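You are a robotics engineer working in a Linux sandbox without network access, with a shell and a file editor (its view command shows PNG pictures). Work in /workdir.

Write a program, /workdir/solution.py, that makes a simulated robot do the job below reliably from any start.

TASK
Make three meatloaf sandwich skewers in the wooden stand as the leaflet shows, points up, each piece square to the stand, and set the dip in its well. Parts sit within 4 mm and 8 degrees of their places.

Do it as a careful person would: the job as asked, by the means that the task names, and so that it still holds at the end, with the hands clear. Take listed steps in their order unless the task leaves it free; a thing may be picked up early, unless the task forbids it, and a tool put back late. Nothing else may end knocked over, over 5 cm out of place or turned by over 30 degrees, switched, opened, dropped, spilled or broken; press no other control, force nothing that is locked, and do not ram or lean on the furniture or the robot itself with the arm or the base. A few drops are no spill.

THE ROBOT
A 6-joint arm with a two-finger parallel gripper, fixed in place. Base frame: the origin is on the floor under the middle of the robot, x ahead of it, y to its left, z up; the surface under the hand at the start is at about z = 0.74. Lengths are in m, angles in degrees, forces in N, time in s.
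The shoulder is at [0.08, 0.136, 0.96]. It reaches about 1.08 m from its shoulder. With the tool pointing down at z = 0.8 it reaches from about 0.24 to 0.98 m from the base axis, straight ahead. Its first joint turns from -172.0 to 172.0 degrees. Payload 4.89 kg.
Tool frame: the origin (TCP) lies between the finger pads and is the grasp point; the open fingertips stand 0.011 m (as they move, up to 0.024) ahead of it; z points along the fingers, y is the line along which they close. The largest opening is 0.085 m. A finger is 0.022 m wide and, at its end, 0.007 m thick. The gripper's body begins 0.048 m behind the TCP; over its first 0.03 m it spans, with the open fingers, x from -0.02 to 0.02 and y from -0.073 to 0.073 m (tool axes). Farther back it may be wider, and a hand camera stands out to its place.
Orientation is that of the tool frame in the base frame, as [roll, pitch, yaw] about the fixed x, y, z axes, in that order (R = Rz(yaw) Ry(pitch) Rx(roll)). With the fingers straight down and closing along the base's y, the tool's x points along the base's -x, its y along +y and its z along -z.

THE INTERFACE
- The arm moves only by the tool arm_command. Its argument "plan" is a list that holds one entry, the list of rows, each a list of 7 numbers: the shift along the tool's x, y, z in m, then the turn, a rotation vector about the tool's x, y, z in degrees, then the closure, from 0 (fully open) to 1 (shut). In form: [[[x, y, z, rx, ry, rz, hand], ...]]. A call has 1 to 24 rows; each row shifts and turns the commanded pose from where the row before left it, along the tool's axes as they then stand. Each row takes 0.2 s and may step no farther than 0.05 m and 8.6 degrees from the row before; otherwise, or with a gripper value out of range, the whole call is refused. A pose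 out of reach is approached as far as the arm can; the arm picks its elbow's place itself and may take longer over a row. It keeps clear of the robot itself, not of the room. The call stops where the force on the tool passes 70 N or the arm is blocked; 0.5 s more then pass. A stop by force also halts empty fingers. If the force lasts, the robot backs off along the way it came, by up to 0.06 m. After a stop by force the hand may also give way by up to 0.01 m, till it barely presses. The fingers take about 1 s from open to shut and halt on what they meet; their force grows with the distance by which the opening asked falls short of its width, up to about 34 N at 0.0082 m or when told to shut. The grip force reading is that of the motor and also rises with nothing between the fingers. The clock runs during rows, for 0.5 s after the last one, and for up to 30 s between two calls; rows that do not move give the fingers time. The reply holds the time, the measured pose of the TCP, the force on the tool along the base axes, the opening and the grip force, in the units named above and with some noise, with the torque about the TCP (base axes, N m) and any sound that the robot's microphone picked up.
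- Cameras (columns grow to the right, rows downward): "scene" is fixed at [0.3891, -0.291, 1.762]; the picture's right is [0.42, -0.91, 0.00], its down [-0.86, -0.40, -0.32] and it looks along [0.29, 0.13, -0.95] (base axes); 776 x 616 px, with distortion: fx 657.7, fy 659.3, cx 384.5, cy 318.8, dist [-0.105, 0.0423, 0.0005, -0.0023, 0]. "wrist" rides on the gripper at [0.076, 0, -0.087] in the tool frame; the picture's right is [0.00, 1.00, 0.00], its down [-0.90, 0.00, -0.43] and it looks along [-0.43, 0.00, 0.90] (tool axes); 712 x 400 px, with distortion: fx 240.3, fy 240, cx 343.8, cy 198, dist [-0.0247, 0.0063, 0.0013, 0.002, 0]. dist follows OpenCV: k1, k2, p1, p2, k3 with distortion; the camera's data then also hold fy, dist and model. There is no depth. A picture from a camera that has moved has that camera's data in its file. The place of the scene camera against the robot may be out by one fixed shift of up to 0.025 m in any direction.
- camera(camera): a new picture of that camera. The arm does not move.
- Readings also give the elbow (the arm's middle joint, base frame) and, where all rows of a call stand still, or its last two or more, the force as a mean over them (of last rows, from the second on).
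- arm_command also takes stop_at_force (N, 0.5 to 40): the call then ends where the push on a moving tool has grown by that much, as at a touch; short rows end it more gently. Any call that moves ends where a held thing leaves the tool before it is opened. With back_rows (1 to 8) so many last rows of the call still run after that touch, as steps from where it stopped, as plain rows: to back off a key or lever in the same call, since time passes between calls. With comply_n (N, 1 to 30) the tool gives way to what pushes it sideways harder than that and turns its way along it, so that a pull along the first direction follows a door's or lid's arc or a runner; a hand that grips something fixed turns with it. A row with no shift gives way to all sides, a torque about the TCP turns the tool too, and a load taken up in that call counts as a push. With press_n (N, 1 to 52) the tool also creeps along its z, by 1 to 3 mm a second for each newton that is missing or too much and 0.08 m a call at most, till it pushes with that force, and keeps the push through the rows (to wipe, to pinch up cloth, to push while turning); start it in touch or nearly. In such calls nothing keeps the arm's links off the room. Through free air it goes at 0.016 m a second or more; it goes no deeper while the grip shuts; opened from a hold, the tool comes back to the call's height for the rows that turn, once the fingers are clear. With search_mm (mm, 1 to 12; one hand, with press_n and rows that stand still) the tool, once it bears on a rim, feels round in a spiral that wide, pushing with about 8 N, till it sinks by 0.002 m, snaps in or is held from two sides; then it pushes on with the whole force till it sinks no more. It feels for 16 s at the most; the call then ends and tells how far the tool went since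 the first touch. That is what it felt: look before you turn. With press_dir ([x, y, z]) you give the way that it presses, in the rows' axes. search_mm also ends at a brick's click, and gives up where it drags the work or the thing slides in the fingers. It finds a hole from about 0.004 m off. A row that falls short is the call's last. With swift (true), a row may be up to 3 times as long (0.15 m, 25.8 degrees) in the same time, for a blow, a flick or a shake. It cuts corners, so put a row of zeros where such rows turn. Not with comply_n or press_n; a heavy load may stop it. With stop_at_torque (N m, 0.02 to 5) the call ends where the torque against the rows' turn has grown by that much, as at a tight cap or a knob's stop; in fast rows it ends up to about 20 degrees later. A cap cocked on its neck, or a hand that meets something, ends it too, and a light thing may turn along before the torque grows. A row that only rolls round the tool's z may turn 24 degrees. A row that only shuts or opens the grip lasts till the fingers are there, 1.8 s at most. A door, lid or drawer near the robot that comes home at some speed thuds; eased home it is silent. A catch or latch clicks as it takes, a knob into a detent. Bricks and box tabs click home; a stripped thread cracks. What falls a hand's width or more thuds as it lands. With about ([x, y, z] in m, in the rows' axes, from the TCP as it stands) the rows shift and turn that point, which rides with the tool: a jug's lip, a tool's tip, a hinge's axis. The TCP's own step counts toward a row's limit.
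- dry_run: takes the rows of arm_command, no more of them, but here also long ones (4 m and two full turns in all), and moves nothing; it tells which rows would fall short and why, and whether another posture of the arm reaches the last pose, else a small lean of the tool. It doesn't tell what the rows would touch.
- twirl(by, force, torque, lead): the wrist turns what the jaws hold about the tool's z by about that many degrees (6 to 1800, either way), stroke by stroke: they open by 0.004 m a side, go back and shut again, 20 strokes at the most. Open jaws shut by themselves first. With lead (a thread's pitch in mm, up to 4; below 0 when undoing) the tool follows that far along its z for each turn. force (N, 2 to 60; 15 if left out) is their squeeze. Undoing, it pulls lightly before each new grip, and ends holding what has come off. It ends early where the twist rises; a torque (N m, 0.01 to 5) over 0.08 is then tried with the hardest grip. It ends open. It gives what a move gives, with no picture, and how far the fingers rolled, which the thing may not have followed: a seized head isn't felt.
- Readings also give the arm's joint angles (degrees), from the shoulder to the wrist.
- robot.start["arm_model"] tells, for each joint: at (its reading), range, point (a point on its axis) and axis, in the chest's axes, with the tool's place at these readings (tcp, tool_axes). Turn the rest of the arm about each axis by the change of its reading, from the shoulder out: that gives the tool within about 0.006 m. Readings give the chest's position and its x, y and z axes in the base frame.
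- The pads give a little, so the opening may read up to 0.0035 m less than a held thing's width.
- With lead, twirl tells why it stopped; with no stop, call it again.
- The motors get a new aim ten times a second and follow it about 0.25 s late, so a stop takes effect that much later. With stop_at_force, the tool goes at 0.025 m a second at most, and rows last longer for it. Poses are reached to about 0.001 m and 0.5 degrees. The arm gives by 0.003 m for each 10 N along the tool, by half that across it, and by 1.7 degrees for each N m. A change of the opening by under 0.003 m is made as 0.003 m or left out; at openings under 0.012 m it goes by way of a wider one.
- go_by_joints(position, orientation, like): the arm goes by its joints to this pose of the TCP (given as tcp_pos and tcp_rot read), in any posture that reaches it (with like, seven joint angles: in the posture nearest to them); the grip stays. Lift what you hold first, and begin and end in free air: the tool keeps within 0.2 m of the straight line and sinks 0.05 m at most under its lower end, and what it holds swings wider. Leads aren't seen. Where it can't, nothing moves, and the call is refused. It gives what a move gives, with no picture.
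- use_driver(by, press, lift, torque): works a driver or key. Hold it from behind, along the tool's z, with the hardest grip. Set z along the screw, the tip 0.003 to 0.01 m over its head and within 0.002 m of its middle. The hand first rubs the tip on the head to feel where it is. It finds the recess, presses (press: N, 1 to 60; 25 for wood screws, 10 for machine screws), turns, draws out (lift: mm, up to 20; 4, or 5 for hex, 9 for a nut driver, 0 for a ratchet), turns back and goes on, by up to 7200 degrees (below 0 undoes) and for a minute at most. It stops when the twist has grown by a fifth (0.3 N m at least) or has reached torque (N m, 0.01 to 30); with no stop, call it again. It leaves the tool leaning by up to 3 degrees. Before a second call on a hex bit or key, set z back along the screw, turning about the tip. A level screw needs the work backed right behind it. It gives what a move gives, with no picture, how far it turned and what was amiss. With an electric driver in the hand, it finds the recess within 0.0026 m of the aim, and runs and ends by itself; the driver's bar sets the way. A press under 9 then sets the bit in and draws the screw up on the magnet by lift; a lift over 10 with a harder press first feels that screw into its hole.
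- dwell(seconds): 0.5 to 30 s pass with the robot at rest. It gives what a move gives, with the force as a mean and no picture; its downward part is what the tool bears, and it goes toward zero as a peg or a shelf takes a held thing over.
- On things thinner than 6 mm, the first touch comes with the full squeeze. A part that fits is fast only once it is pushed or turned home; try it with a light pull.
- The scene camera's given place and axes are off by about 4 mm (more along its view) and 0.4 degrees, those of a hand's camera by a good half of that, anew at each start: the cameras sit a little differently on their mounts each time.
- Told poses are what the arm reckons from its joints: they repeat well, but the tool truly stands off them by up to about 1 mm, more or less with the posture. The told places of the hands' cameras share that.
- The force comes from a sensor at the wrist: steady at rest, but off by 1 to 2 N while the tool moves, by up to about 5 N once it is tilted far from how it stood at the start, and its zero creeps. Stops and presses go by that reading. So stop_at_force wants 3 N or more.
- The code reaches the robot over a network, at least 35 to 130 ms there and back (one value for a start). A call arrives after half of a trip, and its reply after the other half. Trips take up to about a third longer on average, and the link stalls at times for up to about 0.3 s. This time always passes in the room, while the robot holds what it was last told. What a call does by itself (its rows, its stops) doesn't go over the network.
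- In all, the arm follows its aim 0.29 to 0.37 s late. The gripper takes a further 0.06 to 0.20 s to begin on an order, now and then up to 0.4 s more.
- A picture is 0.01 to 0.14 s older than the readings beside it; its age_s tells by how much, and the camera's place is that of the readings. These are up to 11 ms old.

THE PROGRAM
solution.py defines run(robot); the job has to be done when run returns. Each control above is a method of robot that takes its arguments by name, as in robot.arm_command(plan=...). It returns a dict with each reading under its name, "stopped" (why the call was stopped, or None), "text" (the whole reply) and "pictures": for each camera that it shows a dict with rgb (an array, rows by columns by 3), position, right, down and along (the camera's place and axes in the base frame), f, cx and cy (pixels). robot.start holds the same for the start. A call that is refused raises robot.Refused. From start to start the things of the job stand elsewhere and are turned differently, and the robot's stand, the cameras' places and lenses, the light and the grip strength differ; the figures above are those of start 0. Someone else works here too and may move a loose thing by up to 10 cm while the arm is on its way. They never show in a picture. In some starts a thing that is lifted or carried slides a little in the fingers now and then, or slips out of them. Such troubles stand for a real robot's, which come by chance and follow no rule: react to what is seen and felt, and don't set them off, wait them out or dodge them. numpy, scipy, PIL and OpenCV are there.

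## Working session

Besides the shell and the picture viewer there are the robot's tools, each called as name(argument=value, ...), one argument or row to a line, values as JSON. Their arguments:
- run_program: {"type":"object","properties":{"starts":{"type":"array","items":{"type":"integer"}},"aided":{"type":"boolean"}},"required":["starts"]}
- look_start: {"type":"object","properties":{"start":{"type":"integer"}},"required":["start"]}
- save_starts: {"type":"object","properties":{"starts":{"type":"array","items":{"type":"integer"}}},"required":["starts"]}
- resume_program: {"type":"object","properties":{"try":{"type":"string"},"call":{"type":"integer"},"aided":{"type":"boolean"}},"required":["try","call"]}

Start 0 reads:
clock: 0.0
tcp_pos: [0.5571, 0.0616, 1.0369]
tcp_rot: [180.0, 0.0, -180.0]
force: [0.0, 0.0, 0.0]
wrist_torque: [0.0, 0.0, 0.0]
width: 0.0853
finger_force: 0.1
joint angles: [-8.5, 0.7, 0.0, 105.0, 105.7, 90.0, -8.5]
elbow: [0.0661, 0.0061, 1.3849]
chest position: [-0.0003, -0.0001, 0.96]
chest axes: [[1.0, 0.0, 0.0], [0.0, 1.0, 0.0], [0.0, 0.0, 1.0]]
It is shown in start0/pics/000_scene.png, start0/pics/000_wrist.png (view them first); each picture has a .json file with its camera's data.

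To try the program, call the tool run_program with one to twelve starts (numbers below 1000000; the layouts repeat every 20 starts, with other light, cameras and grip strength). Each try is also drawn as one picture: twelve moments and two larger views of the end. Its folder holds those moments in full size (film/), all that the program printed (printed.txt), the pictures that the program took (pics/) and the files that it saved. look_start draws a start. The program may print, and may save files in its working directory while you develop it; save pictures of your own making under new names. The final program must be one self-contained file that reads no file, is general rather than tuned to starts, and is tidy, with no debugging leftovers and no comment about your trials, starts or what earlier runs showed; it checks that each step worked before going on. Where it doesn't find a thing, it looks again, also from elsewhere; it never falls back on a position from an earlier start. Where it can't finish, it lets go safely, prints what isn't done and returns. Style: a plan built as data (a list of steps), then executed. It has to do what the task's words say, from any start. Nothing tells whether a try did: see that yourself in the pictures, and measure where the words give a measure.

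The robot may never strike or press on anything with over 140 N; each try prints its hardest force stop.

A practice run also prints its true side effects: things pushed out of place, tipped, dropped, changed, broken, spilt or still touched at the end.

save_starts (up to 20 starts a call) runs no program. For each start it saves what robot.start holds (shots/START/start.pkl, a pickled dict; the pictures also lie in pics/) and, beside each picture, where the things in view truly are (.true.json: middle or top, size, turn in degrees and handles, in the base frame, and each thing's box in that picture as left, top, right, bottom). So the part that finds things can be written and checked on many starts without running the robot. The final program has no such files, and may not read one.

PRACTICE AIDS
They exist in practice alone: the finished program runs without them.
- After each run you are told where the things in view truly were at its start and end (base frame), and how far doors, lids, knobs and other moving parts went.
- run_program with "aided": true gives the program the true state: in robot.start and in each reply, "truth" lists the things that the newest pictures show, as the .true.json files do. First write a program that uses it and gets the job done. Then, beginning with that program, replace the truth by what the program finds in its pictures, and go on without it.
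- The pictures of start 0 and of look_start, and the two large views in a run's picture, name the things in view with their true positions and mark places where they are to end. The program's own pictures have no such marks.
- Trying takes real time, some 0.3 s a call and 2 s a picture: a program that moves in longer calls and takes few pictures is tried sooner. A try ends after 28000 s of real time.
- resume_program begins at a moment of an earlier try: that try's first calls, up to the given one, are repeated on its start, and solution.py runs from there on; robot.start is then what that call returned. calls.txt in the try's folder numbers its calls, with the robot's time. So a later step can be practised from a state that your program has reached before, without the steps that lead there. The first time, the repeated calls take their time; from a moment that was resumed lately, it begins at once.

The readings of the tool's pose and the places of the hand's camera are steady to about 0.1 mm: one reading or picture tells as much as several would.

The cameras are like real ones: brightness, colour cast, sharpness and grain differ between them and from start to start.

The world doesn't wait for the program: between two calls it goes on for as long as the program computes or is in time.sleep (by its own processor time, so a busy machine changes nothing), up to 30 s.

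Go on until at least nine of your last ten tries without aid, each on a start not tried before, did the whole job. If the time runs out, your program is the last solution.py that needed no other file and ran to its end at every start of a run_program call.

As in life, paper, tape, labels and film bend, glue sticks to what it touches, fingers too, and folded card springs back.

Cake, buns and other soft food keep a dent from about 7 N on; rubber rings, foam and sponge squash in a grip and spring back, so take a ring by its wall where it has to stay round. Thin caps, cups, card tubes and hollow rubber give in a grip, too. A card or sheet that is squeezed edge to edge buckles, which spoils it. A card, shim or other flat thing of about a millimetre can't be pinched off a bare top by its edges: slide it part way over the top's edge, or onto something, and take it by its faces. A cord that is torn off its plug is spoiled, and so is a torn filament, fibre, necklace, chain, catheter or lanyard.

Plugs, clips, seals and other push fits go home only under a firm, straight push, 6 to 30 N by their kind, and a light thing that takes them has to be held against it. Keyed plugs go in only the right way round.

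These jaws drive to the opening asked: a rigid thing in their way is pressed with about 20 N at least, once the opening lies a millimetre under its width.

```bash
cd /workdir; ls -laR . | head -50; cat start0/pics/*.json
```

```text
.:
total 16
drwxr-xr-x  4 agent agent 4096 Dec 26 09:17 .
drwxr-xr-x 22 root  root  4096 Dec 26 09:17 ..
drwxr-xr-x  2 agent agent 4096 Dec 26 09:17 pics
drwxr-xr-x  3 agent agent 4096 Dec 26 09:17 start0

./pics:
total 8
drwxr-xr-x 2 agent agent 4096 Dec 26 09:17 .
drwxr-xr-x 4 agent agent 4096 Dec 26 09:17 ..

./start0:
total 12
drwxr-xr-x 3 agent agent 4096 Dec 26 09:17 .
drwxr-xr-x 4 agent agent 4096 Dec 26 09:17 ..
drwxr-xr-x 2 agent agent 4096 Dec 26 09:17 pics

./start0/pics:
total 1076
drwxr-xr-x 2 agent agent   4096 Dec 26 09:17 .
drwxr-xr-x 3 agent agent   4096 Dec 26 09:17 ..
-rw-r--r-- 1 agent agent    274 Jan  1  1970 000_scene.json
-rw-r--r-- 1 agent agent 673892 Jan  1  1970 000_scene.png
-rw-r--r-- 1 agent agent    272 Jan  1  1970 000_wrist.json
-rw-r--r-- 1 agent agent 408869 Jan  1  1970 000_wrist.png
{"position": [0.3891, -0.291, 1.762], "right": [0.4183, -0.9083, 0.0], "down": [-0.8619, -0.3969, -0.3156], "along": [0.2867, 0.132, -0.9489], "f": 657.7, "cx": 384.5, "cy": 318.8, "fy": 659.3, "dist": [-0.105, 0.0423, 0.0005, -0.0023, 0], "model": "radial", "age_s": 0.025}{"position": [0.4817, 0.0616, 1.1234], "right": [0.0003, 1.0, -0.0009], "down": [0.9021, 0.0001, 0.4314], "along": [0.4314, -0.001, -0.9021], "f": 240.3, "cx": 343.8, "cy": 198.0, "fy": 240.0, "dist": [-0.0247, 0.0063, 0.0013, 0.002, 0], "model": "radial", "age_s": 0.032}
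```

View /workdir/start0/pics/000_scene.png

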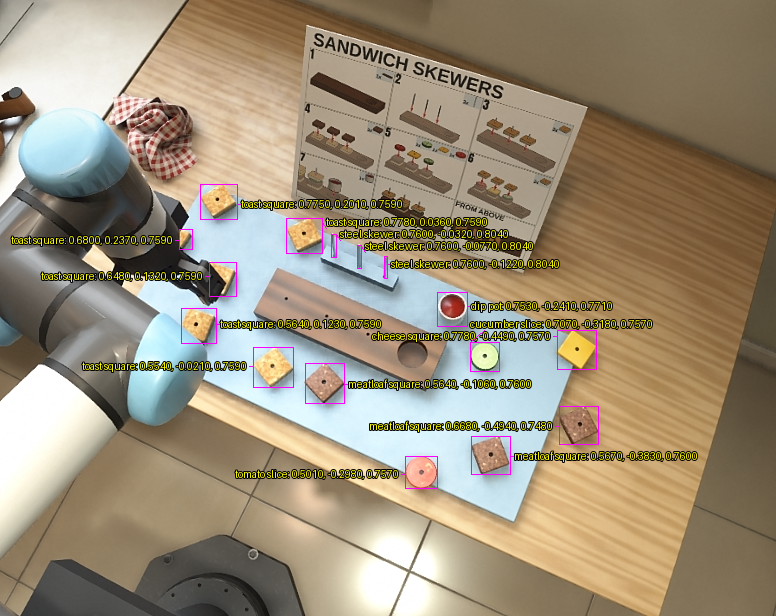

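View /workdir/start0/pics/000_wrist.png

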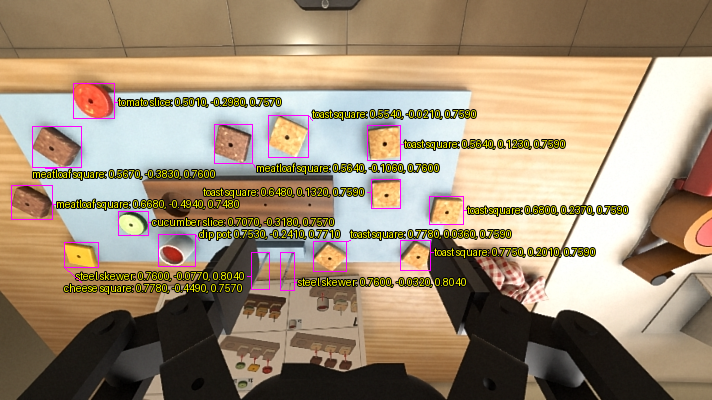

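save_starts(
  starts=[0,1,2,3,4,5,6,7,8,9,10,11,12,13,14,15,16,17,18,19],
)

```text
shots/0: start.pkl, pics/000_scene.true.json, pics/000_wrist.true.json
shots/1: start.pkl, pics/000_scene.true.json, pics/000_wrist.true.json
shots/2: start.pkl, pics/000_scene.true.json, pics/000_wrist.true.json
shots/3: start.pkl, pics/000_scene.true.json, pics/000_wrist.true.json
shots/4: start.pkl, pics/000_scene.true.json, pics/000_wrist.true.json
shots/5: start.pkl, pics/000_scene.true.json, pics/000_wrist.true.json
shots/6: start.pkl, pics/000_scene.true.json, pics/000_wrist.true.json
shots/7: start.pkl, pics/000_scene.true.json, pics/000_wrist.true.json
shots/8: start.pkl, pics/000_scene.true.json, pics/000_wrist.true.json
shots/9: start.pkl, pics/000_scene.true.json, pics/000_wrist.true.json
shots/10: start.pkl, pics/000_scene.true.json, pics/000_wrist.true.json
shots/11: start.pkl, pics/000_scene.true.json, pics/000_wrist.true.json
shots/12: start.pkl, pics/000_scene.true.json, pics/000_wrist.true.json
shots/13: start.pkl, pics/000_scene.true.json, pics/000_wrist.true.json
shots/14: start.pkl, pics/000_scene.true.json, pics/000_wrist.true.json
shots/15: start.pkl, pics/000_scene.true.json, pics/000_wrist.true.json
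shots/16: start.pkl, pics/000_scene.true.json, pics/000_wrist.true.json
shots/17: start.pkl, pics/000_scene.true.json, pics/000_wrist.true.json
shots/18: start.pkl, pics/000_scene.true.json, pics/000_wrist.true.json
shots/19: start.pkl, pics/000_scene.true.json, pics/000_wrist.true.json
```

```bash
cd /workdir; ls -R shots | head -40; nproc; free -g; python3 -c "import cv2, scipy, numpy, sys; print(cv2.__version__, scipy.__version__, numpy.__version__, sys.version)"; pip list 2>/dev/null
```

```text
shots:
0
1
10
11
12
13
14
15
16
17
18
19
2
3
4
5
6
7
8
9

shots/0:
pics
start.pkl

shots/0/pics:
000_scene.json
000_scene.png
000_scene.true.json
000_wrist.json
000_wrist.png
000_wrist.true.json

shots/1:
pics
start.pkl

shots/1/pics:
000_scene.json
2
               total        used        free      shared  buff/cache   available
Mem:               3           0           3           0           0           3
Swap:              0           0           0
4.12.0 1.16.1 2.3.5 3.13.15 (main, Aug  5 2026, 12:25:43) [GCC 15.3.0]
```

View /workdir/shots/0/pics/000_scene.png

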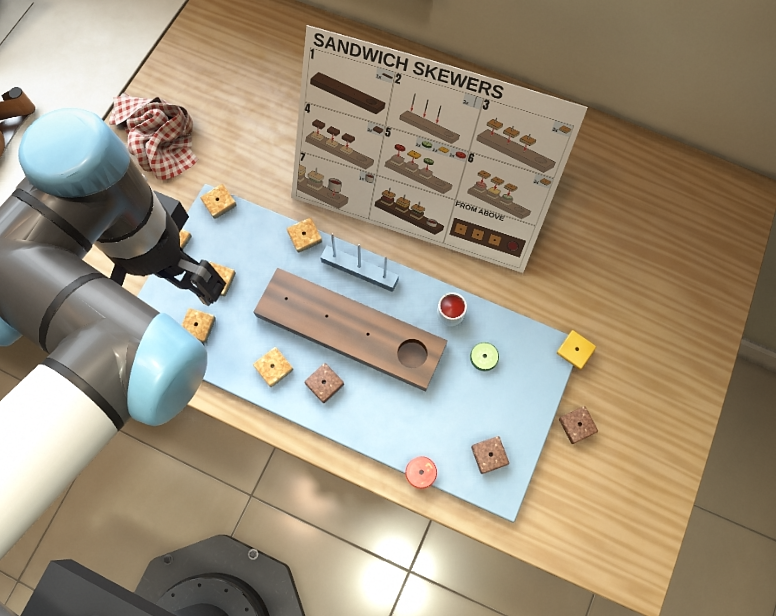

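```bash
cd /workdir; mkdir -p w; python3 -c "
import cv2,numpy as np
im=cv2.imread('shots/0/pics/000_scene.png')
src=np.float32([[306,26],[587,107],[523,270],[292,198]])
dst=np.float32([[0,0],[1200,0],[1200,900],[0,900]])
H=cv2.getPerspectiveTransform(src,dst)
cv2.imwrite('w/leaf0.png',cv2.warpPerspective(im,H,(1200,900),flags=cv2.INTER_CUBIC))
for k in range(5):
    ims=[cv2.imread(f'shots/{i}/pics/000_scene.png') for i in range(4*k,4*k+4)]
    print([i.shape for i in ims])
    ims=[cv2.resize(i,(776,616)) for i in ims]
    cv2.imwrite(f'w/m{k}.png',np.vstack([np.hstack(ims[:2]),np.hstack(ims[2:])]))
"
```

```text
[(616, 776, 3), (616, 776, 3), (616, 776, 3), (616, 776, 3)]
[(616, 776, 3), (616, 776, 3), (616, 776, 3), (616, 776, 3)]
[(616, 776, 3), (616, 776, 3), (616, 776, 3), (616, 776, 3)]
[(616, 776, 3), (616, 776, 3), (616, 776, 3), (616, 776, 3)]
[(616, 776, 3), (616, 776, 3), (616, 776, 3), (616, 776, 3)]
```

View /workdir/w/leaf0.png

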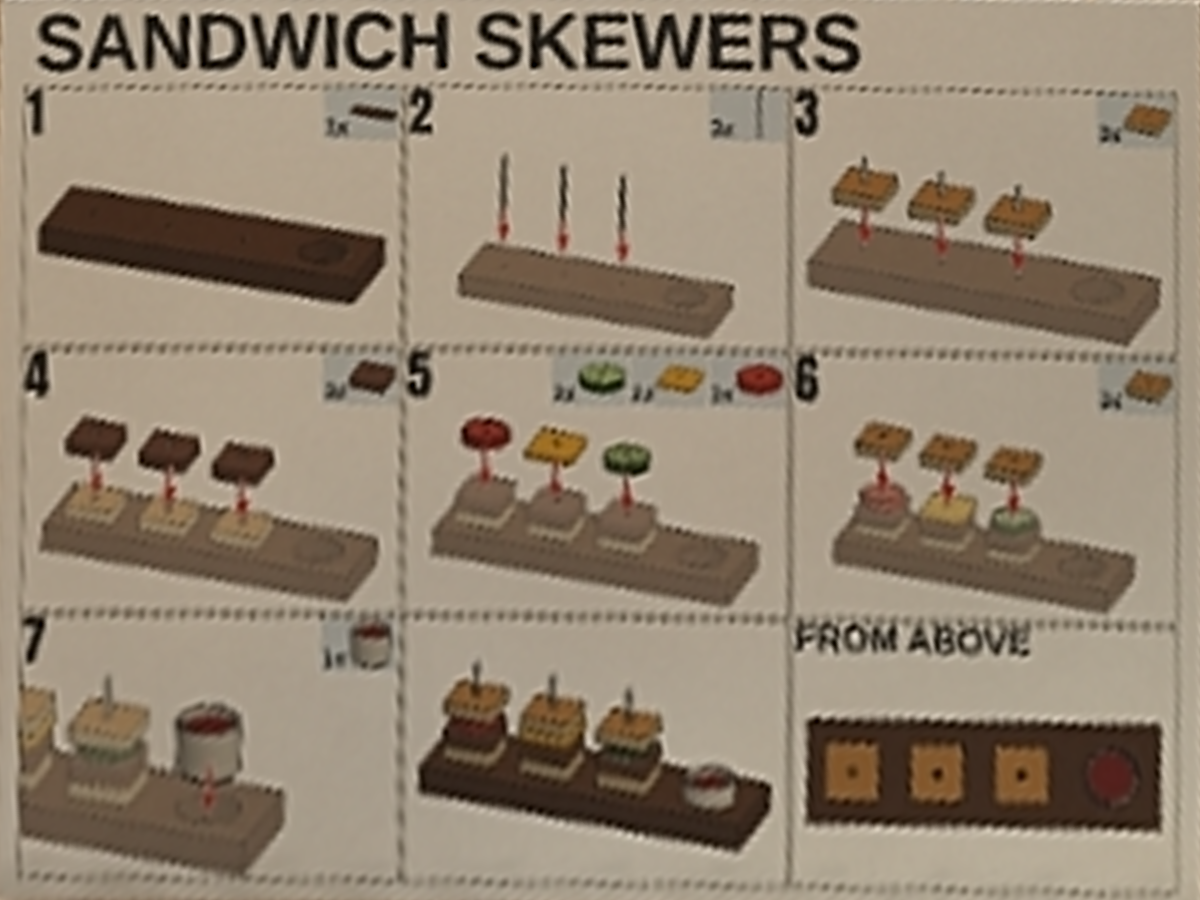

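View /workdir/w/m0.png

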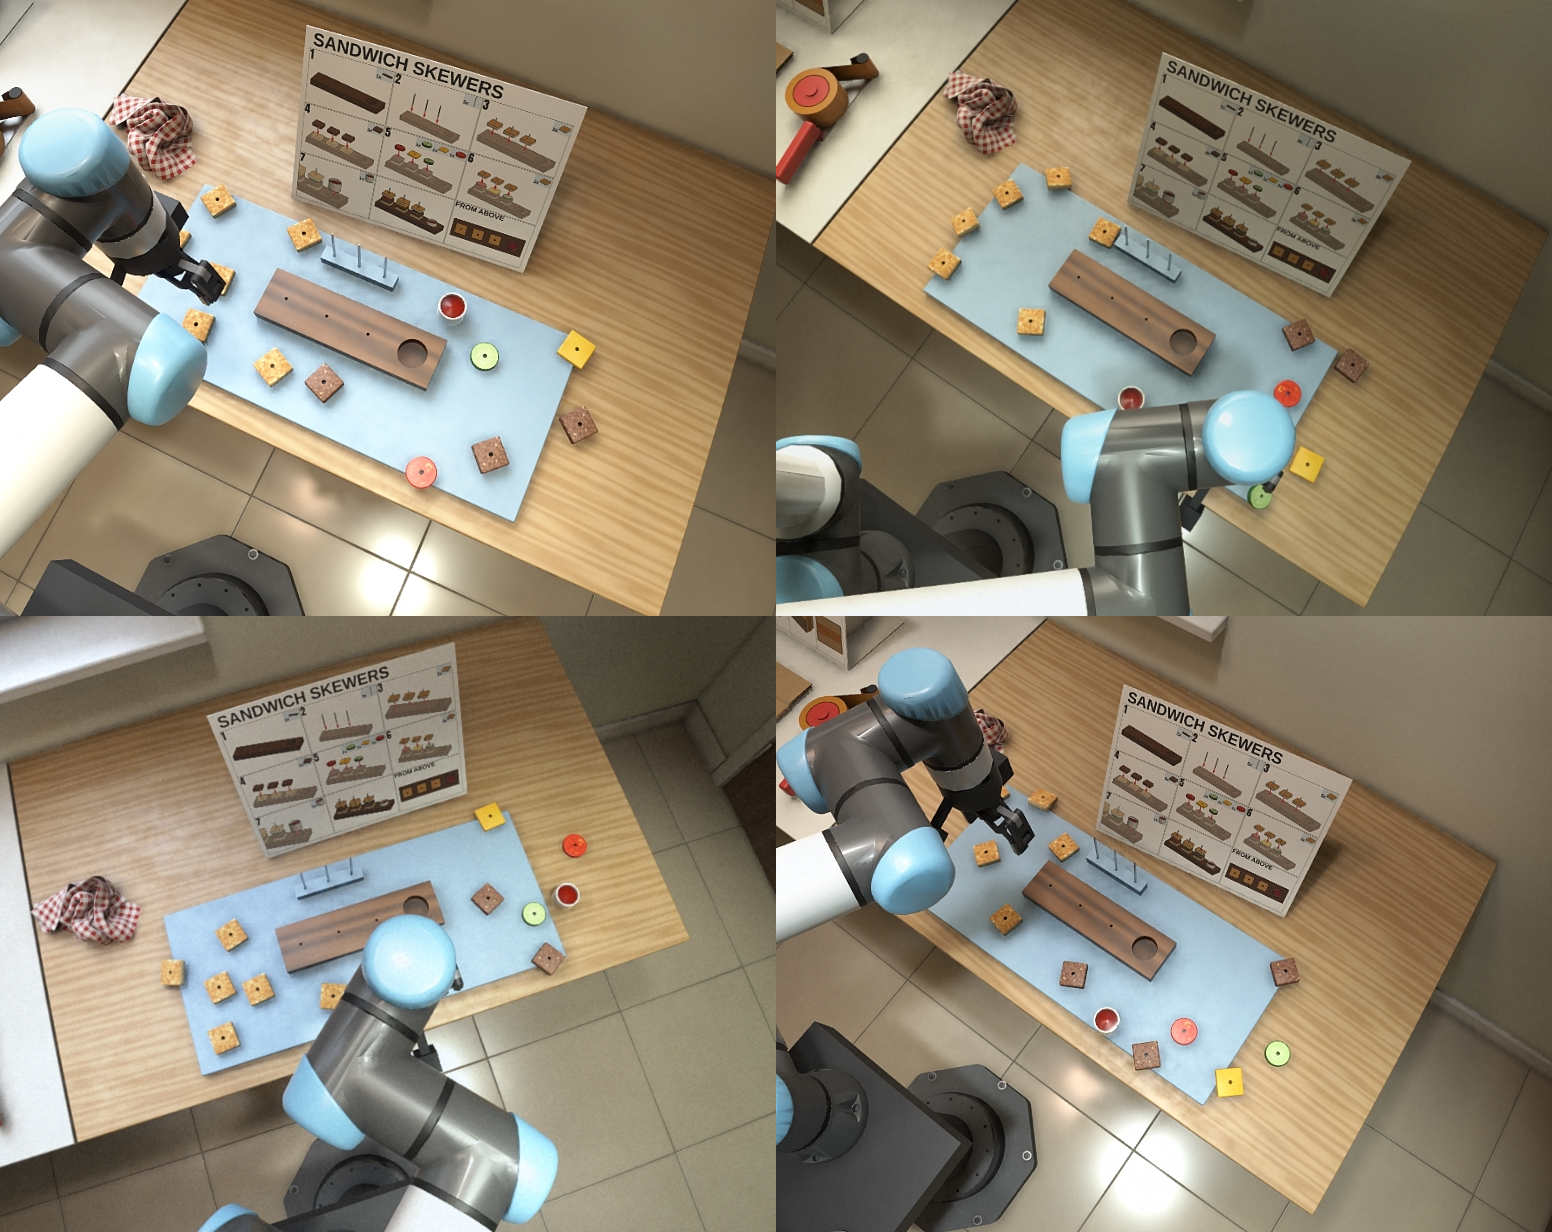

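View /workdir/w/m1.png

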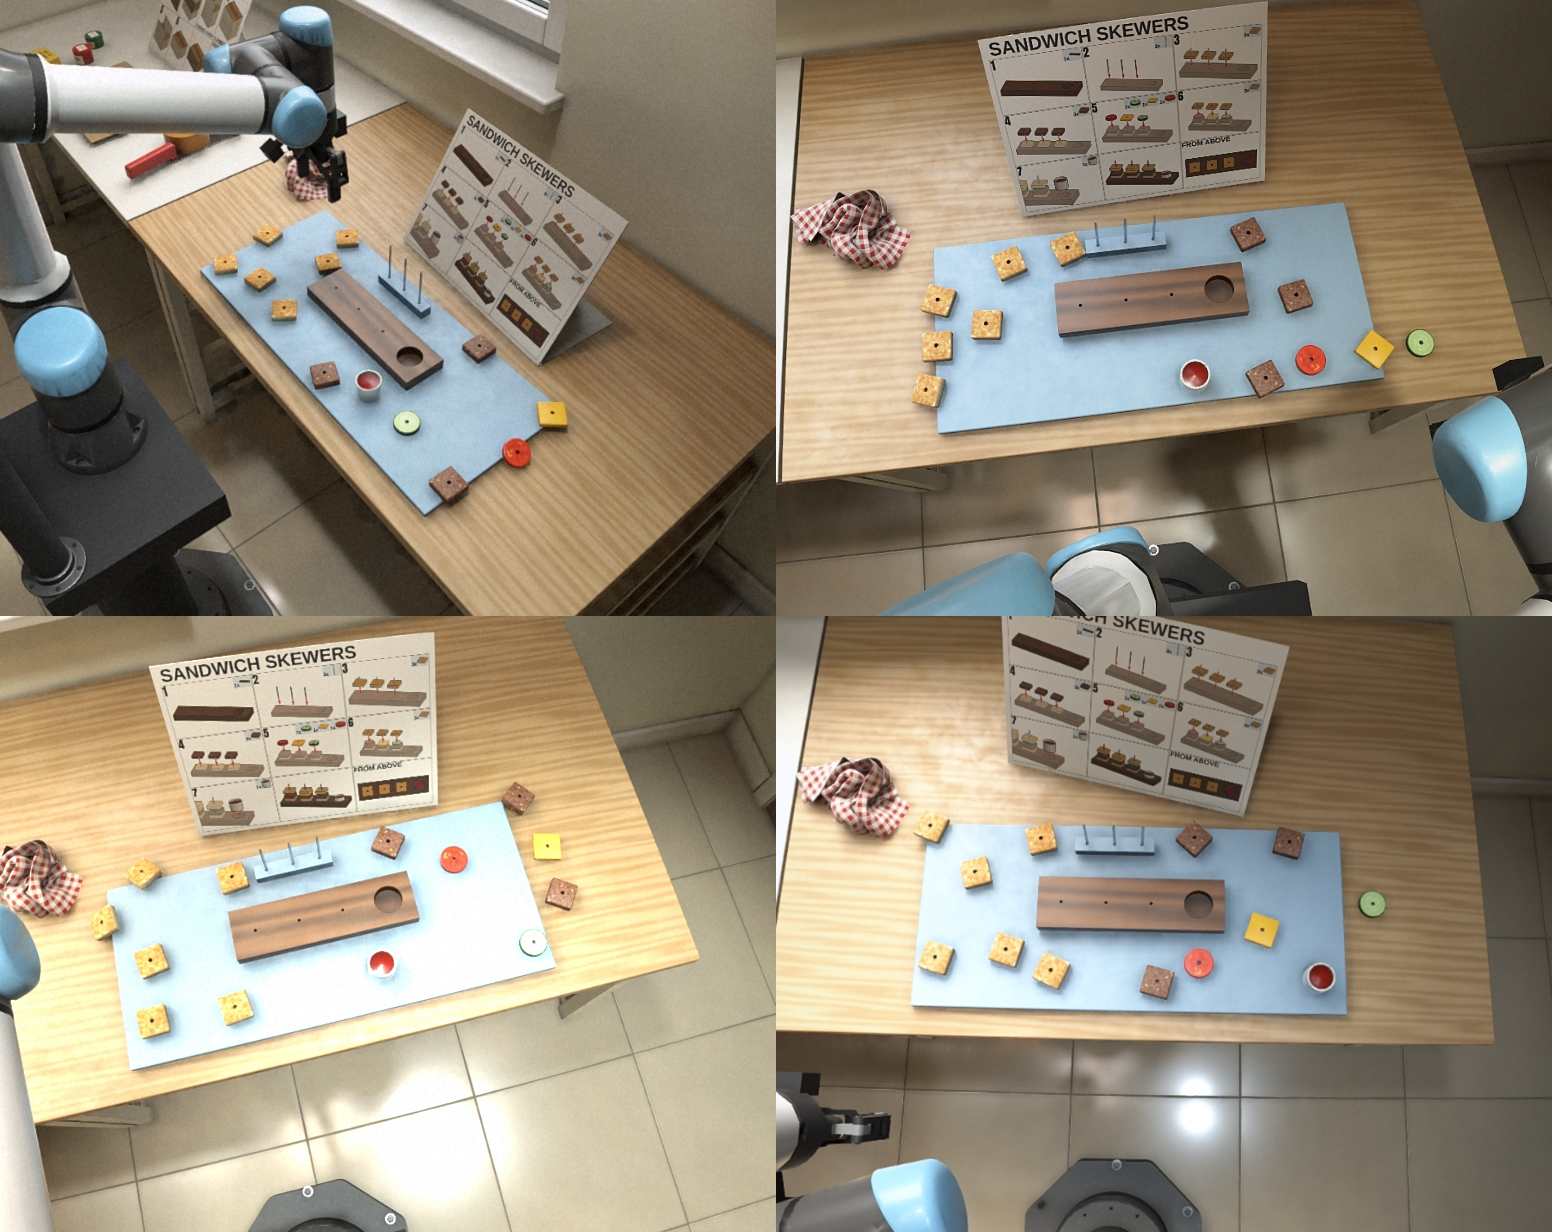

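View /workdir/w/m2.png

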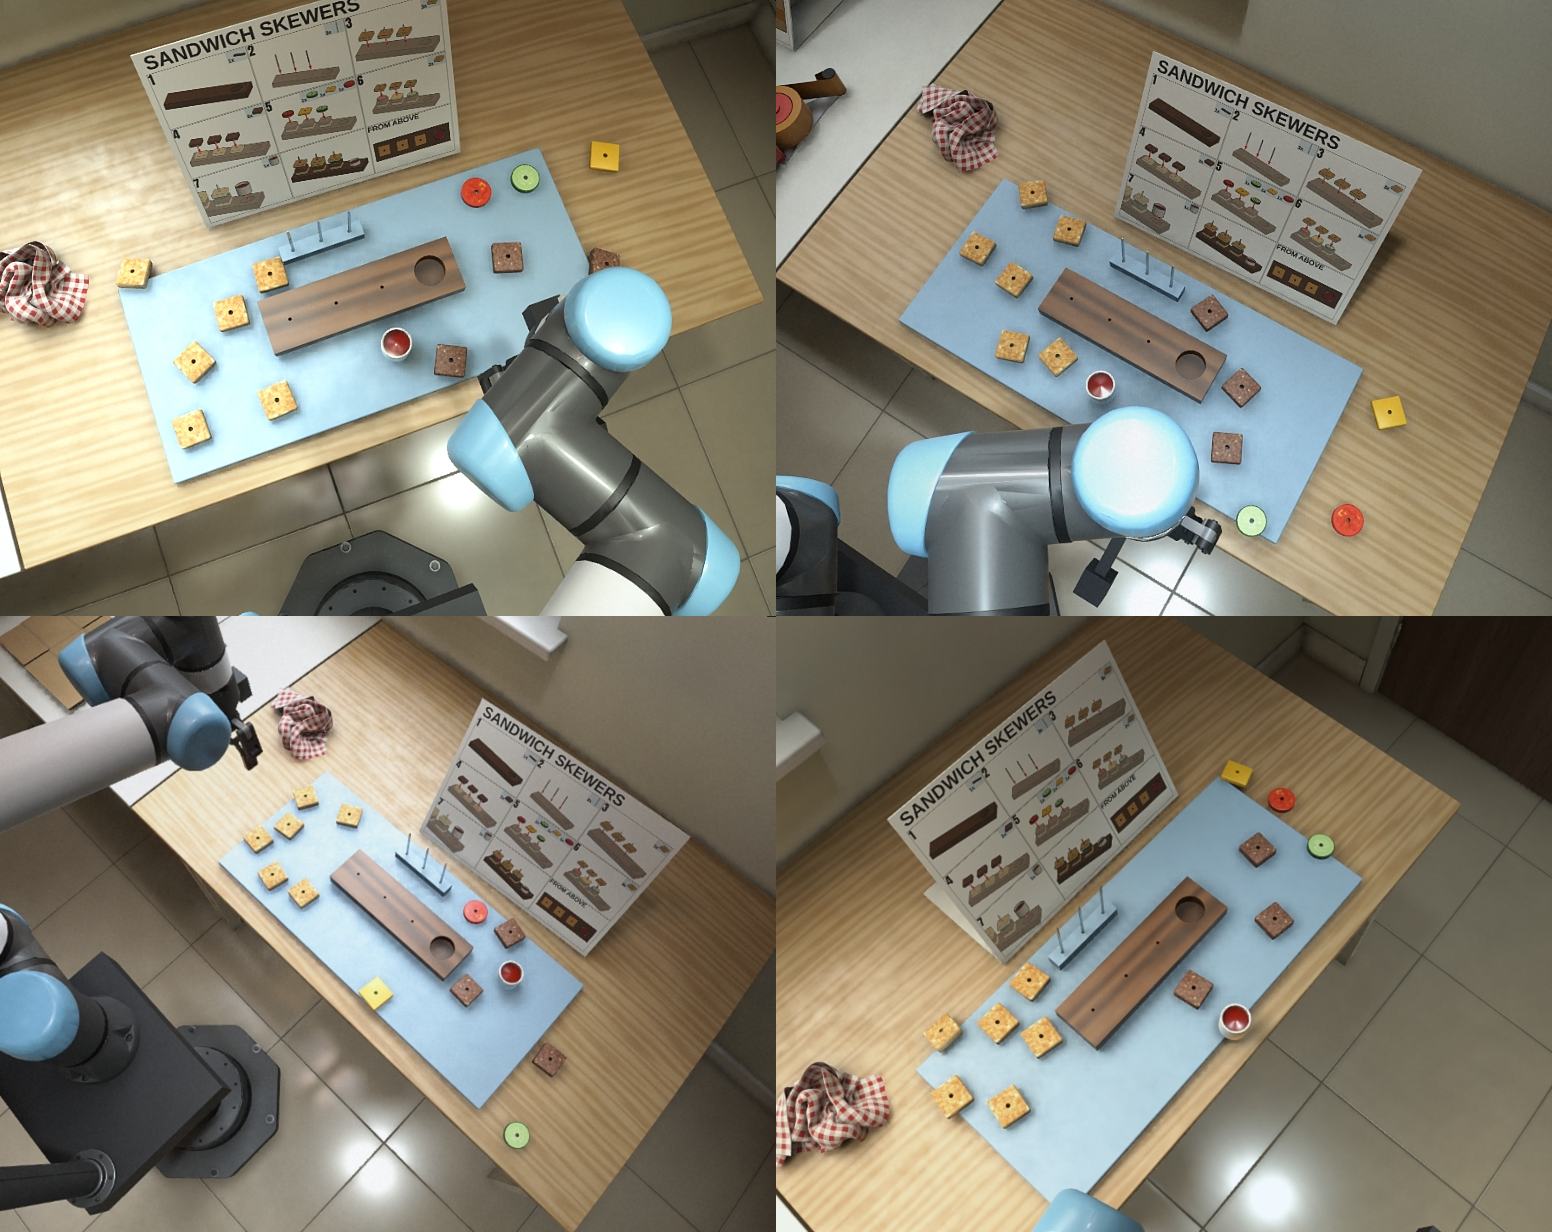

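View /workdir/w/m3.png

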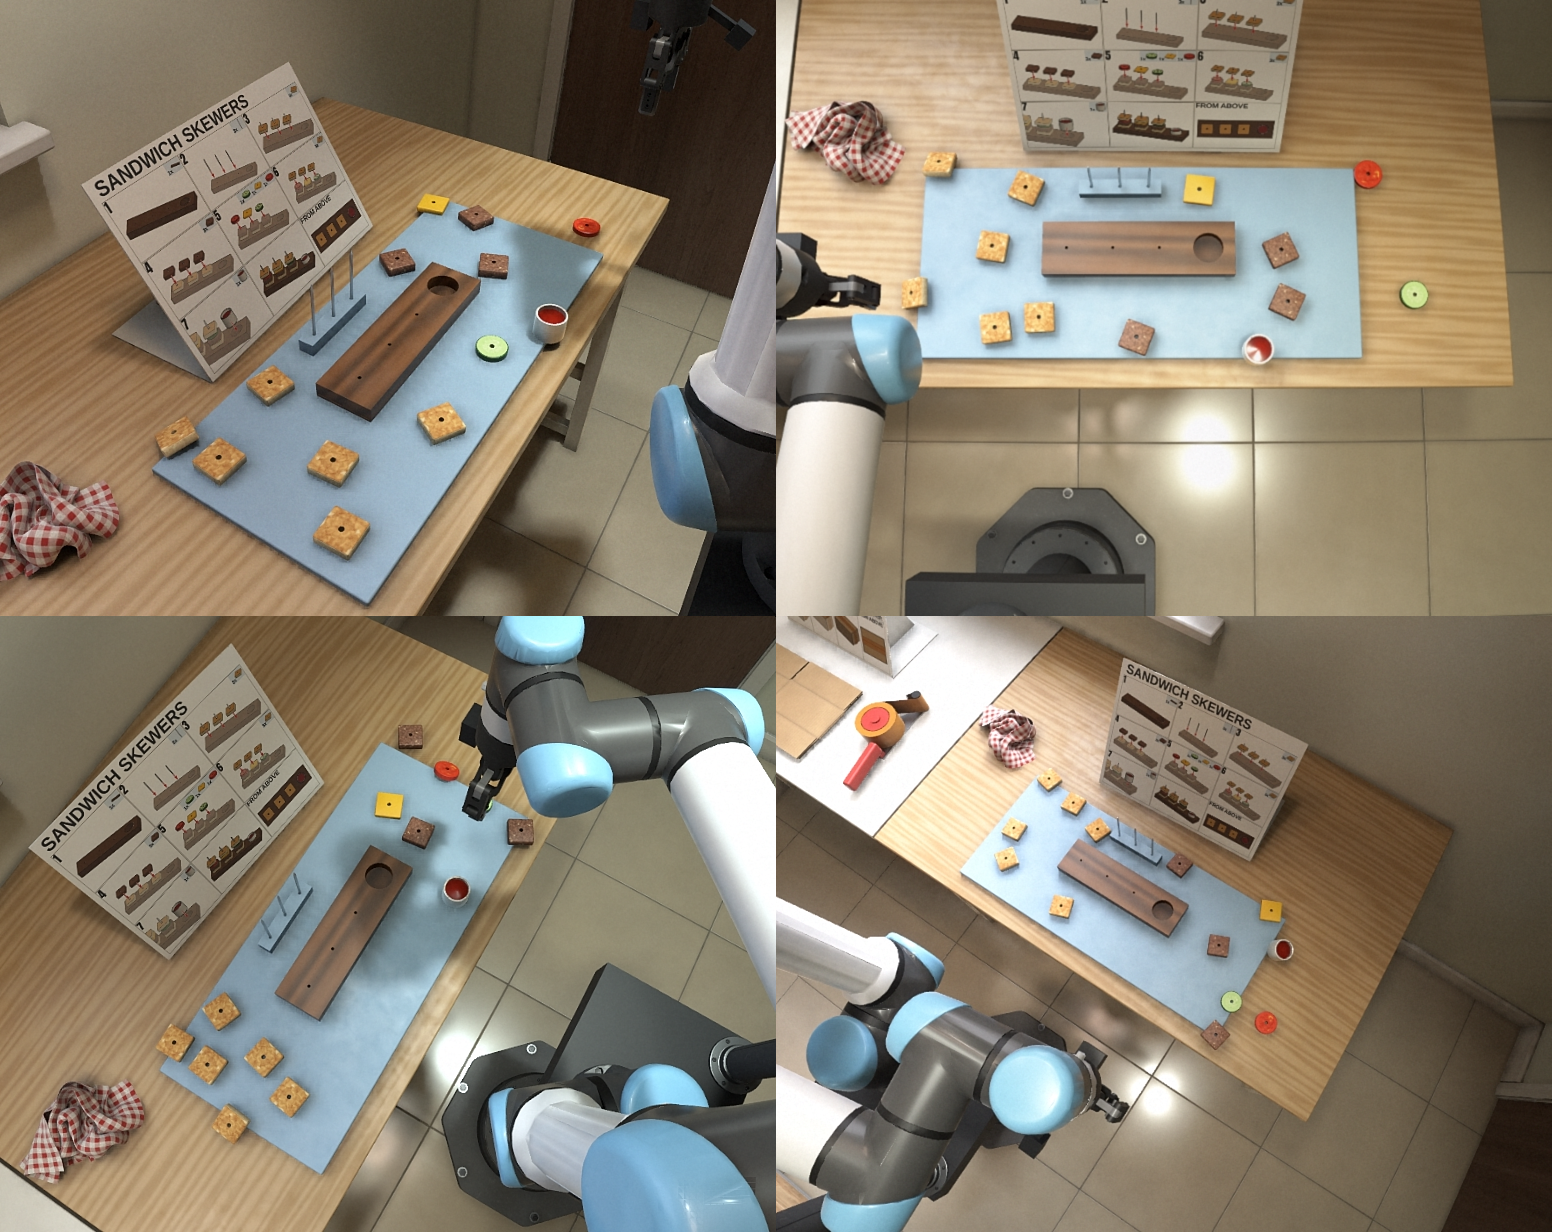

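View /workdir/w/m4.png

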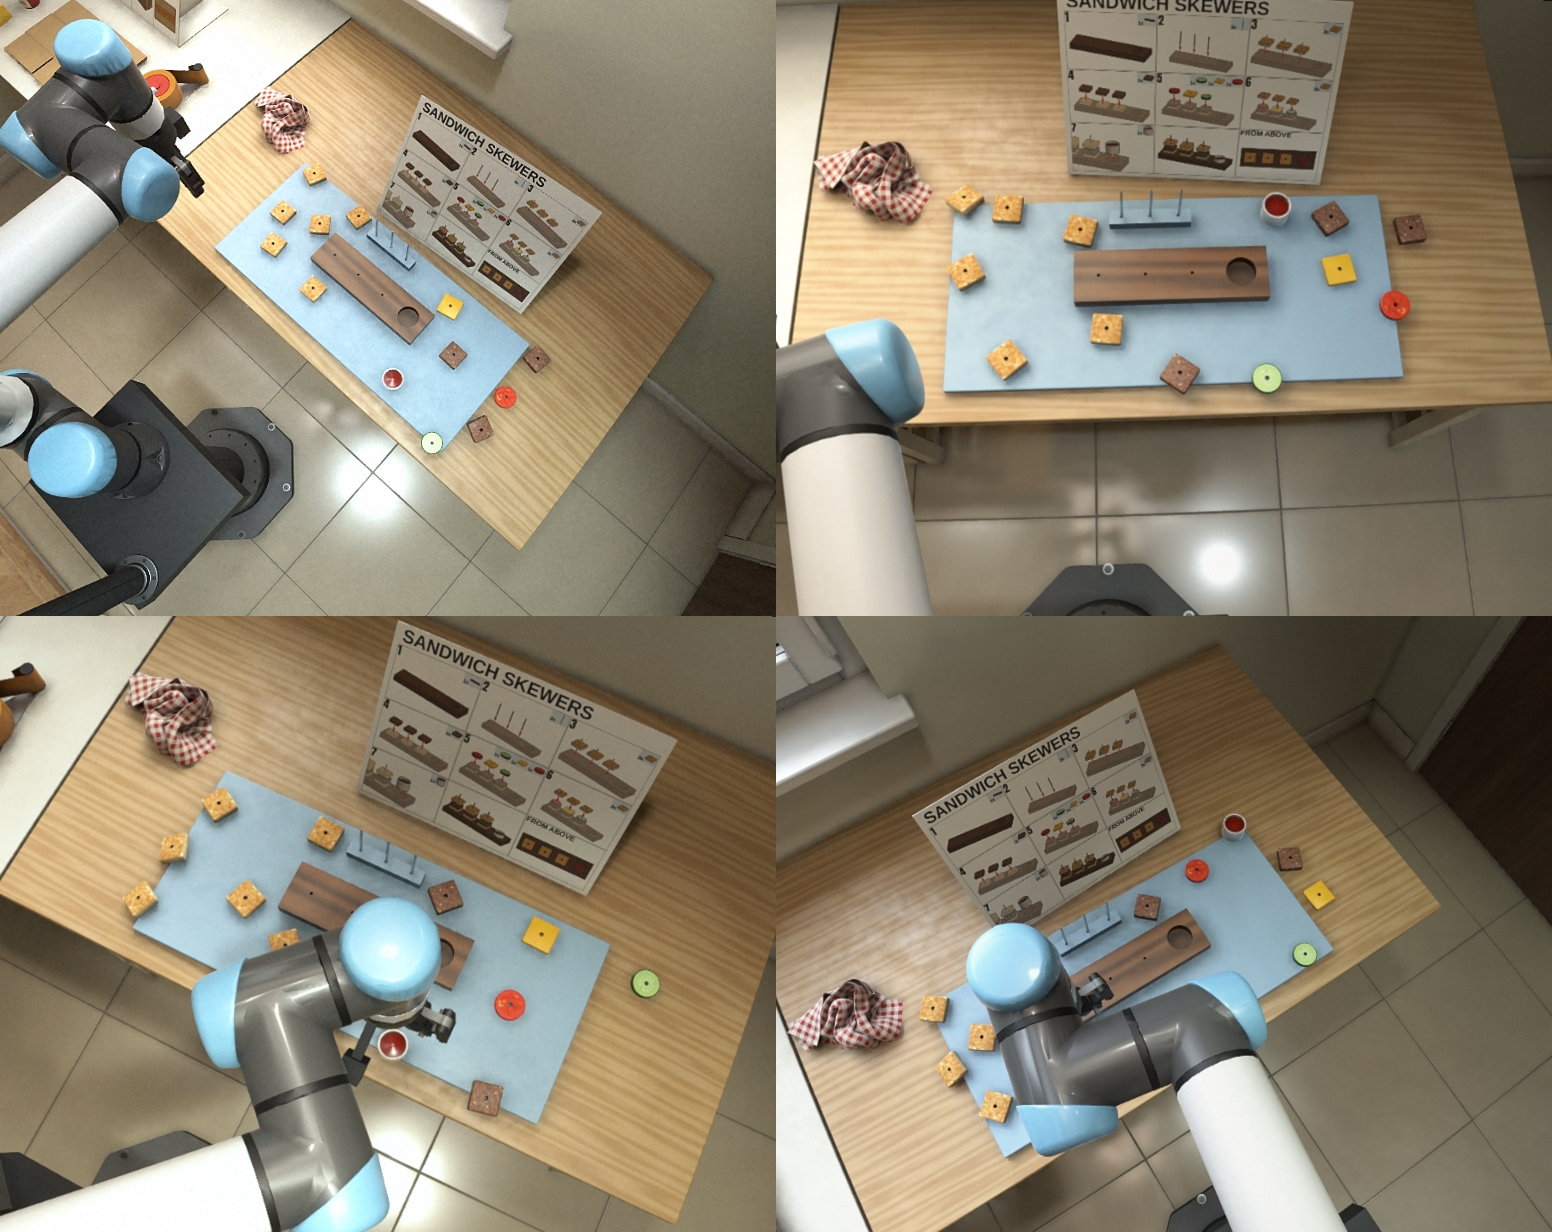

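```bash
cd /workdir; cat > w/stats.py <<'E'
import pickle,json,numpy as np
for i in range(20):
    s=pickle.load(open(f'shots/{i}/start.pkl','rb'))
    T={}
    for c in('scene','wrist'):
        for t in json.load(open(f'shots/{i}/pics/000_{c}.true.json'))['things']:
            T[(t['name'],tuple(t['centre']))]=t
    print('==',i,s['tcp_pos'],s['tcp_rot'],'ch',s['chest position'],'sh',s['arm_model']['point'][1],len(T),'wf',s['pictures']['wrist']['f'],s['pictures']['wrist']['rgb'].shape[:2])
    sk=sorted([t for t in T.values() if 'skewer' in t['name']],key=lambda t:t['centre'][1])
    print('   sk',[(t['centre'],t['yaw'],t['tilt']) for t in sk])
    print('   tilted',[(t['name'][:5],t['centre'],t['tilt']) for t in T.values() if t['tilt']>0 and 'skewer' not in t['name']])
    if i==0: print(set((t['name'],tuple(t['size'])) for t in T.values()))
E
python3 w/stats.py
```

```text
== 0 [0.5571, 0.0616, 1.0369] [180.0, 0.0, -180.0] ch [-0.0003, -0.0001, 0.96] sh [0.0803, 0.1365, 0.0] 16 wf 240.3 (400, 712)
   sk [([0.76, -0.122, 0.804], -90.0, 2), ([0.76, -0.077, 0.804], -90.0, 2), ([0.76, -0.032, 0.804], -90.0, 2)]
   tilted []
{('tomato slice', (0.047, 0.045, 0.01)), ('meatloaf square', (0.045, 0.045, 0.016)), ('dip pot', (0.045, 0.045, 0.038)), ('steel skewer', (0.004, 0.004, 0.105)), ('cucumber slice', (0.045, 0.043, 0.01)), ('toast square', (0.046, 0.046, 0.014)), ('cheese square', (0.047, 0.047, 0.01))}
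== 1 [0.5088, -0.35, 1.0304] [180.0, 0.0, 180.0] ch [-0.0002, 0.0001, 0.9598] sh [0.1681, 0.0858, 0.0] 16 wf 240.3 (400, 712)
   sk [([0.76, -0.122, 0.804], -90.0, 2), ([0.76, -0.077, 0.804], -90.0, 2), ([0.76, -0.032, 0.804], -90.0, 2)]
   tilted [('toast', [0.639, 0.256, 0.756], 17), ('toast', [0.807, 0.159, 0.757], 18), ('cucum', [0.51, -0.459, 0.755], 30)]
== 2 [0.4256, -0.2155, 1.057] [-179.9, -0.1, -180.0] ch [-0.0002, 0.0001, 0.9601] sh [0.1639, 0.0908, 0.0] 16 wf 240.3 (400, 712)
   sk [([0.71, -0.221, 0.804], -90.0, 2), ([0.71, -0.176, 0.804], -90.0, 2), ([0.71, -0.131, 0.804], -90.0, 2)]
   tilted [('toast', [0.636, 0.148, 0.758], 24)]
== 3 [0.5591, -0.0456, 1.0556] [179.9, 0.0, 180.0] ch [0.0001, -0.0, 0.9598] sh [0.109, 0.129, 0.0] 16 wf 240.3 (400, 712)
   sk [([0.71, -0.172, 0.804], -90.0, 2), ([0.71, -0.127, 0.804], -90.0, 2), ([0.71, -0.082, 0.804], -90.0, 2)]
   tilted [('toast', [0.501, 0.199, 0.758], 21), ('chees', [0.499, -0.52, 0.753], 15), ('toast', [0.76, 0.103, 0.756], 21)]
== 4 [0.5542, 0.0806, 1.0088] [-180.0, 0.0, -179.9] ch [-0.0, 0.0001, 0.96] sh [0.0751, 0.1372, 0.0] 16 wf 240.3 (400, 712)
   sk [([0.66, -0.071, 0.804], -90.0, 2), ([0.66, -0.026, 0.804], -90.0, 2), ([0.66, 0.019, 0.804], -90.0, 2)]
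   tilted [('tomat', [0.576, -0.413, 0.754], 24)]
== 5 [0.3118, -0.3809, 1.0607] [-180.0, 0.0, -180.0] ch [0.0001, 0.0002, 0.9601] sh [0.1924, 0.0389, 0.0] 16 wf 240.3 (400, 712)
   sk [([0.71, -0.071, 0.804], -90.0, 2), ([0.71, -0.026, 0.804], -90.0, 2), ([0.71, 0.019, 0.804], -90.0, 2)]
   tilted [('toast', [0.508, 0.305, 0.756], 19)]
== 6 [0.5739, 0.2118, 1.0911] [180.0, 0.1, 180.0] ch [-0.0, 0.0002, 0.96] sh [0.0397, 0.1365, 0.0] 16 wf 240.3 (400, 712)
   sk [([0.76, -0.222, 0.804], -90.0, 2), ([0.76, -0.177, 0.804], -90.0, 2), ([0.76, -0.132, 0.804], -90.0, 2)]
   tilted [('meatl', [0.796, -0.583, 0.754], 12), ('toast', [0.812, 0.077, 0.756], 16), ('toast', [0.74, 0.152, 0.757], 24)]
== 7 [0.3811, 0.2518, 1.0445] [-180.0, 0.0, -179.9] ch [-0.0001, 0.0001, 0.96] sh [0.0152, 0.1305, 0.0] 16 wf 240.3 (400, 712)
   sk [([0.81, -0.072, 0.804], -90.0, 2), ([0.81, -0.027, 0.804], -90.0, 2), ([0.81, 0.018, 0.804], -90.0, 2)]
   tilted []
== 8 [0.4054, -0.3468, 1.034] [180.0, 0.0, -179.9] ch [-0.0001, -0.0001, 0.9599] sh [0.1808, 0.0668, 0.0] 16 wf 240.3 (400, 712)
   sk [([0.71, -0.221, 0.804], -90.0, 2), ([0.71, -0.176, 0.804], -90.0, 2), ([0.71, -0.131, 0.804], -90.0, 2)]
   tilted [('toast', [0.764, 0.112, 0.755], 16), ('meatl', [0.532, -0.573, 0.755], 15)]
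== 9 [0.424, -0.2829, 1.1022] [179.9, 0.0, -179.9] ch [0.0001, 0.0003, 0.96] sh [0.1727, 0.0796, 0.0] 16 wf 240.3 (400, 712)
   sk [([0.76, -0.121, 0.804], -90.0, 2), ([0.76, -0.076, 0.804], -90.0, 2), ([0.76, -0.031, 0.804], -90.0, 2)]
   tilted []
== 10 [0.5477, 0.1193, 1.0288] [-180.0, 0.0, 180.0] ch [-0.0001, 0.0001, 0.96] sh [0.0642, 0.1379, 0.0] 16 wf 240.3 (400, 712)
   sk [([0.71, -0.221, 0.804], -90.0, 2), ([0.71, -0.176, 0.804], -90.0, 2), ([0.71, -0.131, 0.804], -90.0, 2)]
   tilted []
== 11 [0.5098, 0.2555, 0.9974] [-180.0, 0.0, 180.0] ch [0.0001, 0.0001, 0.9598] sh [0.0252, 0.1335, 0.0] 16 wf 240.3 (400, 712)
   sk [([0.81, -0.272, 0.804], -90.0, 2), ([0.81, -0.227, 0.804], -90.0, 2), ([0.81, -0.182, 0.804], -90.0, 2)]
   tilted [('chees', [0.827, -0.628, 0.752], 13), ('toast', [0.858, 0.028, 0.756], 23)]
== 12 [0.4184, -0.444, 1.0387] [-179.8, 0.0, -179.8] ch [-0.0, -0.0001, 0.96] sh [0.1847, 0.0591, 0.0] 16 wf 240.3 (400, 712)
   sk [([0.71, -0.121, 0.804], -90.0, 2), ([0.71, -0.076, 0.804], -90.0, 2), ([0.71, -0.031, 0.804], -90.0, 2)]
   tilted [('toast', [0.753, 0.196, 0.758], 23)]
== 13 [0.5372, 0.159, 1.0055] [179.8, 0.0, -179.9] ch [0.0, -0.0, 0.9599] sh [0.0531, 0.1378, 0.0] 16 wf 240.3 (400, 712)
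   sk [([0.76, -0.221, 0.804], -90.0, 2), ([0.76, -0.176, 0.804], -90.0, 2), ([0.76, -0.131, 0.804], -90.0, 2)]
   tilted [('toast', [0.592, 0.149, 0.758], 29), ('toast', [0.805, 0.12, 0.757], 27)]
== 14 [0.4392, -0.2575, 1.0439] [-180.0, 0.0, -180.0] ch [-0.0, 0.0, 0.9599] sh [0.1675, 0.0865, 0.0] 16 wf 240.3 (400, 712)
   sk [([0.66, -0.072, 0.804], -90.0, 2), ([0.66, -0.027, 0.804], -90.0, 2), ([0.66, 0.018, 0.804], -90.0, 2)]
   tilted [('tomat', [0.563, -0.41, 0.755], 27), ('toast', [0.552, 0.302, 0.757], 24)]
== 15 [0.2487, -0.3602, 1.0571] [180.0, 0.0, -180.0] ch [-0.0, 0.0, 0.96] sh [0.1965, 0.0202, 0.0] 16 wf 240.3 (400, 712)
   sk [([0.71, -0.172, 0.804], -90.0, 2), ([0.71, -0.127, 0.804], -90.0, 2), ([0.71, -0.082, 0.804], -90.0, 2)]
   tilted [('dip p', [0.675, -0.525, 0.765], 20)]
== 16 [0.5175, 0.2098, 1.0607] [180.0, 0.0, -180.0] ch [-0.0001, 0.0001, 0.9599] sh [0.0379, 0.1362, 0.0] 16 wf 240.3 (400, 712)
   sk [([0.76, -0.122, 0.804], -90.0, 2), ([0.76, -0.077, 0.804], -90.0, 2), ([0.76, -0.032, 0.804], -90.0, 2)]
   tilted [('meatl', [0.58, -0.485, 0.754], 16)]
== 17 [0.4246, 0.2539, 1.0791] [-179.9, -0.1, -180.0] ch [-0.0002, -0.0001, 0.9601] sh [0.0189, 0.1317, 0.0] 16 wf 240.3 (400, 712)
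   sk [([0.76, -0.172, 0.804], -90.0, 2), ([0.76, -0.127, 0.804], -90.0, 2), ([0.76, -0.082, 0.804], -90.0, 2)]
   tilted [('toast', [0.806, 0.176, 0.757], 19)]
== 18 [0.5548, -0.2963, 1.0479] [179.9, -0.1, -179.8] ch [-0.0001, -0.0001, 0.9599] sh [0.1565, 0.0987, 0.0] 16 wf 240.3 (400, 712)
   sk [([0.81, -0.222, 0.804], -90.0, 2), ([0.81, -0.177, 0.804], -90.0, 2), ([0.81, -0.132, 0.804], -90.0, 2)]
   tilted [('toast', [0.587, 0.154, 0.756], 18), ('toast', [0.686, 0.148, 0.758], 23)]
== 19 [0.6249, 0.0353, 1.0216] [-180.0, 0.0, 180.0] ch [0.0, -0.0001, 0.96] sh [0.0843, 0.1358, 0.0] 16 wf 240.3 (400, 712)
   sk [([0.81, -0.121, 0.804], -90.0, 2), ([0.81, -0.076, 0.804], -90.0, 2), ([0.81, -0.031, 0.804], -90.0, 2)]
   tilted [('toast', [0.721, 0.255, 0.756], 20)]
```

look_start(
  start=12,
)

```text
clock: 0.0
tcp_pos: [0.4184, -0.444, 1.0387]
tcp_rot: [-179.8, 0.0, -179.8]
force: [0.0, 0.0, 0.0]
wrist_torque: [0.0, 0.0, 0.0]
width: 0.0852
finger_force: 0.0
joint angles: [-64.7, 10.1, 0.0, 94.4, 104.7, 90.1, -64.8]
elbow: [0.098, -0.064, 1.3781]
chest position: [-0.0, -0.0001, 0.96]
chest axes: [[1.0, 0.0004, 0.0], [-0.0004, 1.0, 0.0], [0.0, 0.0, 1.0]]
pictures: runs/002_start12/pics/000_scene.png, runs/002_start12/pics/000_wrist.png
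```

```bash
cd /workdir; python3 -c "
import cv2,numpy as np
im=cv2.imread('runs/002_start12/pics/000_scene.png')
cv2.imwrite('w/a.png',cv2.resize(im[180:616,130:640],None,fx=2.5,fy=2.5,interpolation=cv2.INTER_CUBIC))
im=cv2.imread('shots/12/pics/000_scene.png')
cv2.imwrite('w/b.png',cv2.resize(im[230:480,140:500],None,fx=4,fy=4,interpolation=cv2.INTER_CUBIC))
"
```

```text
(no output)
```

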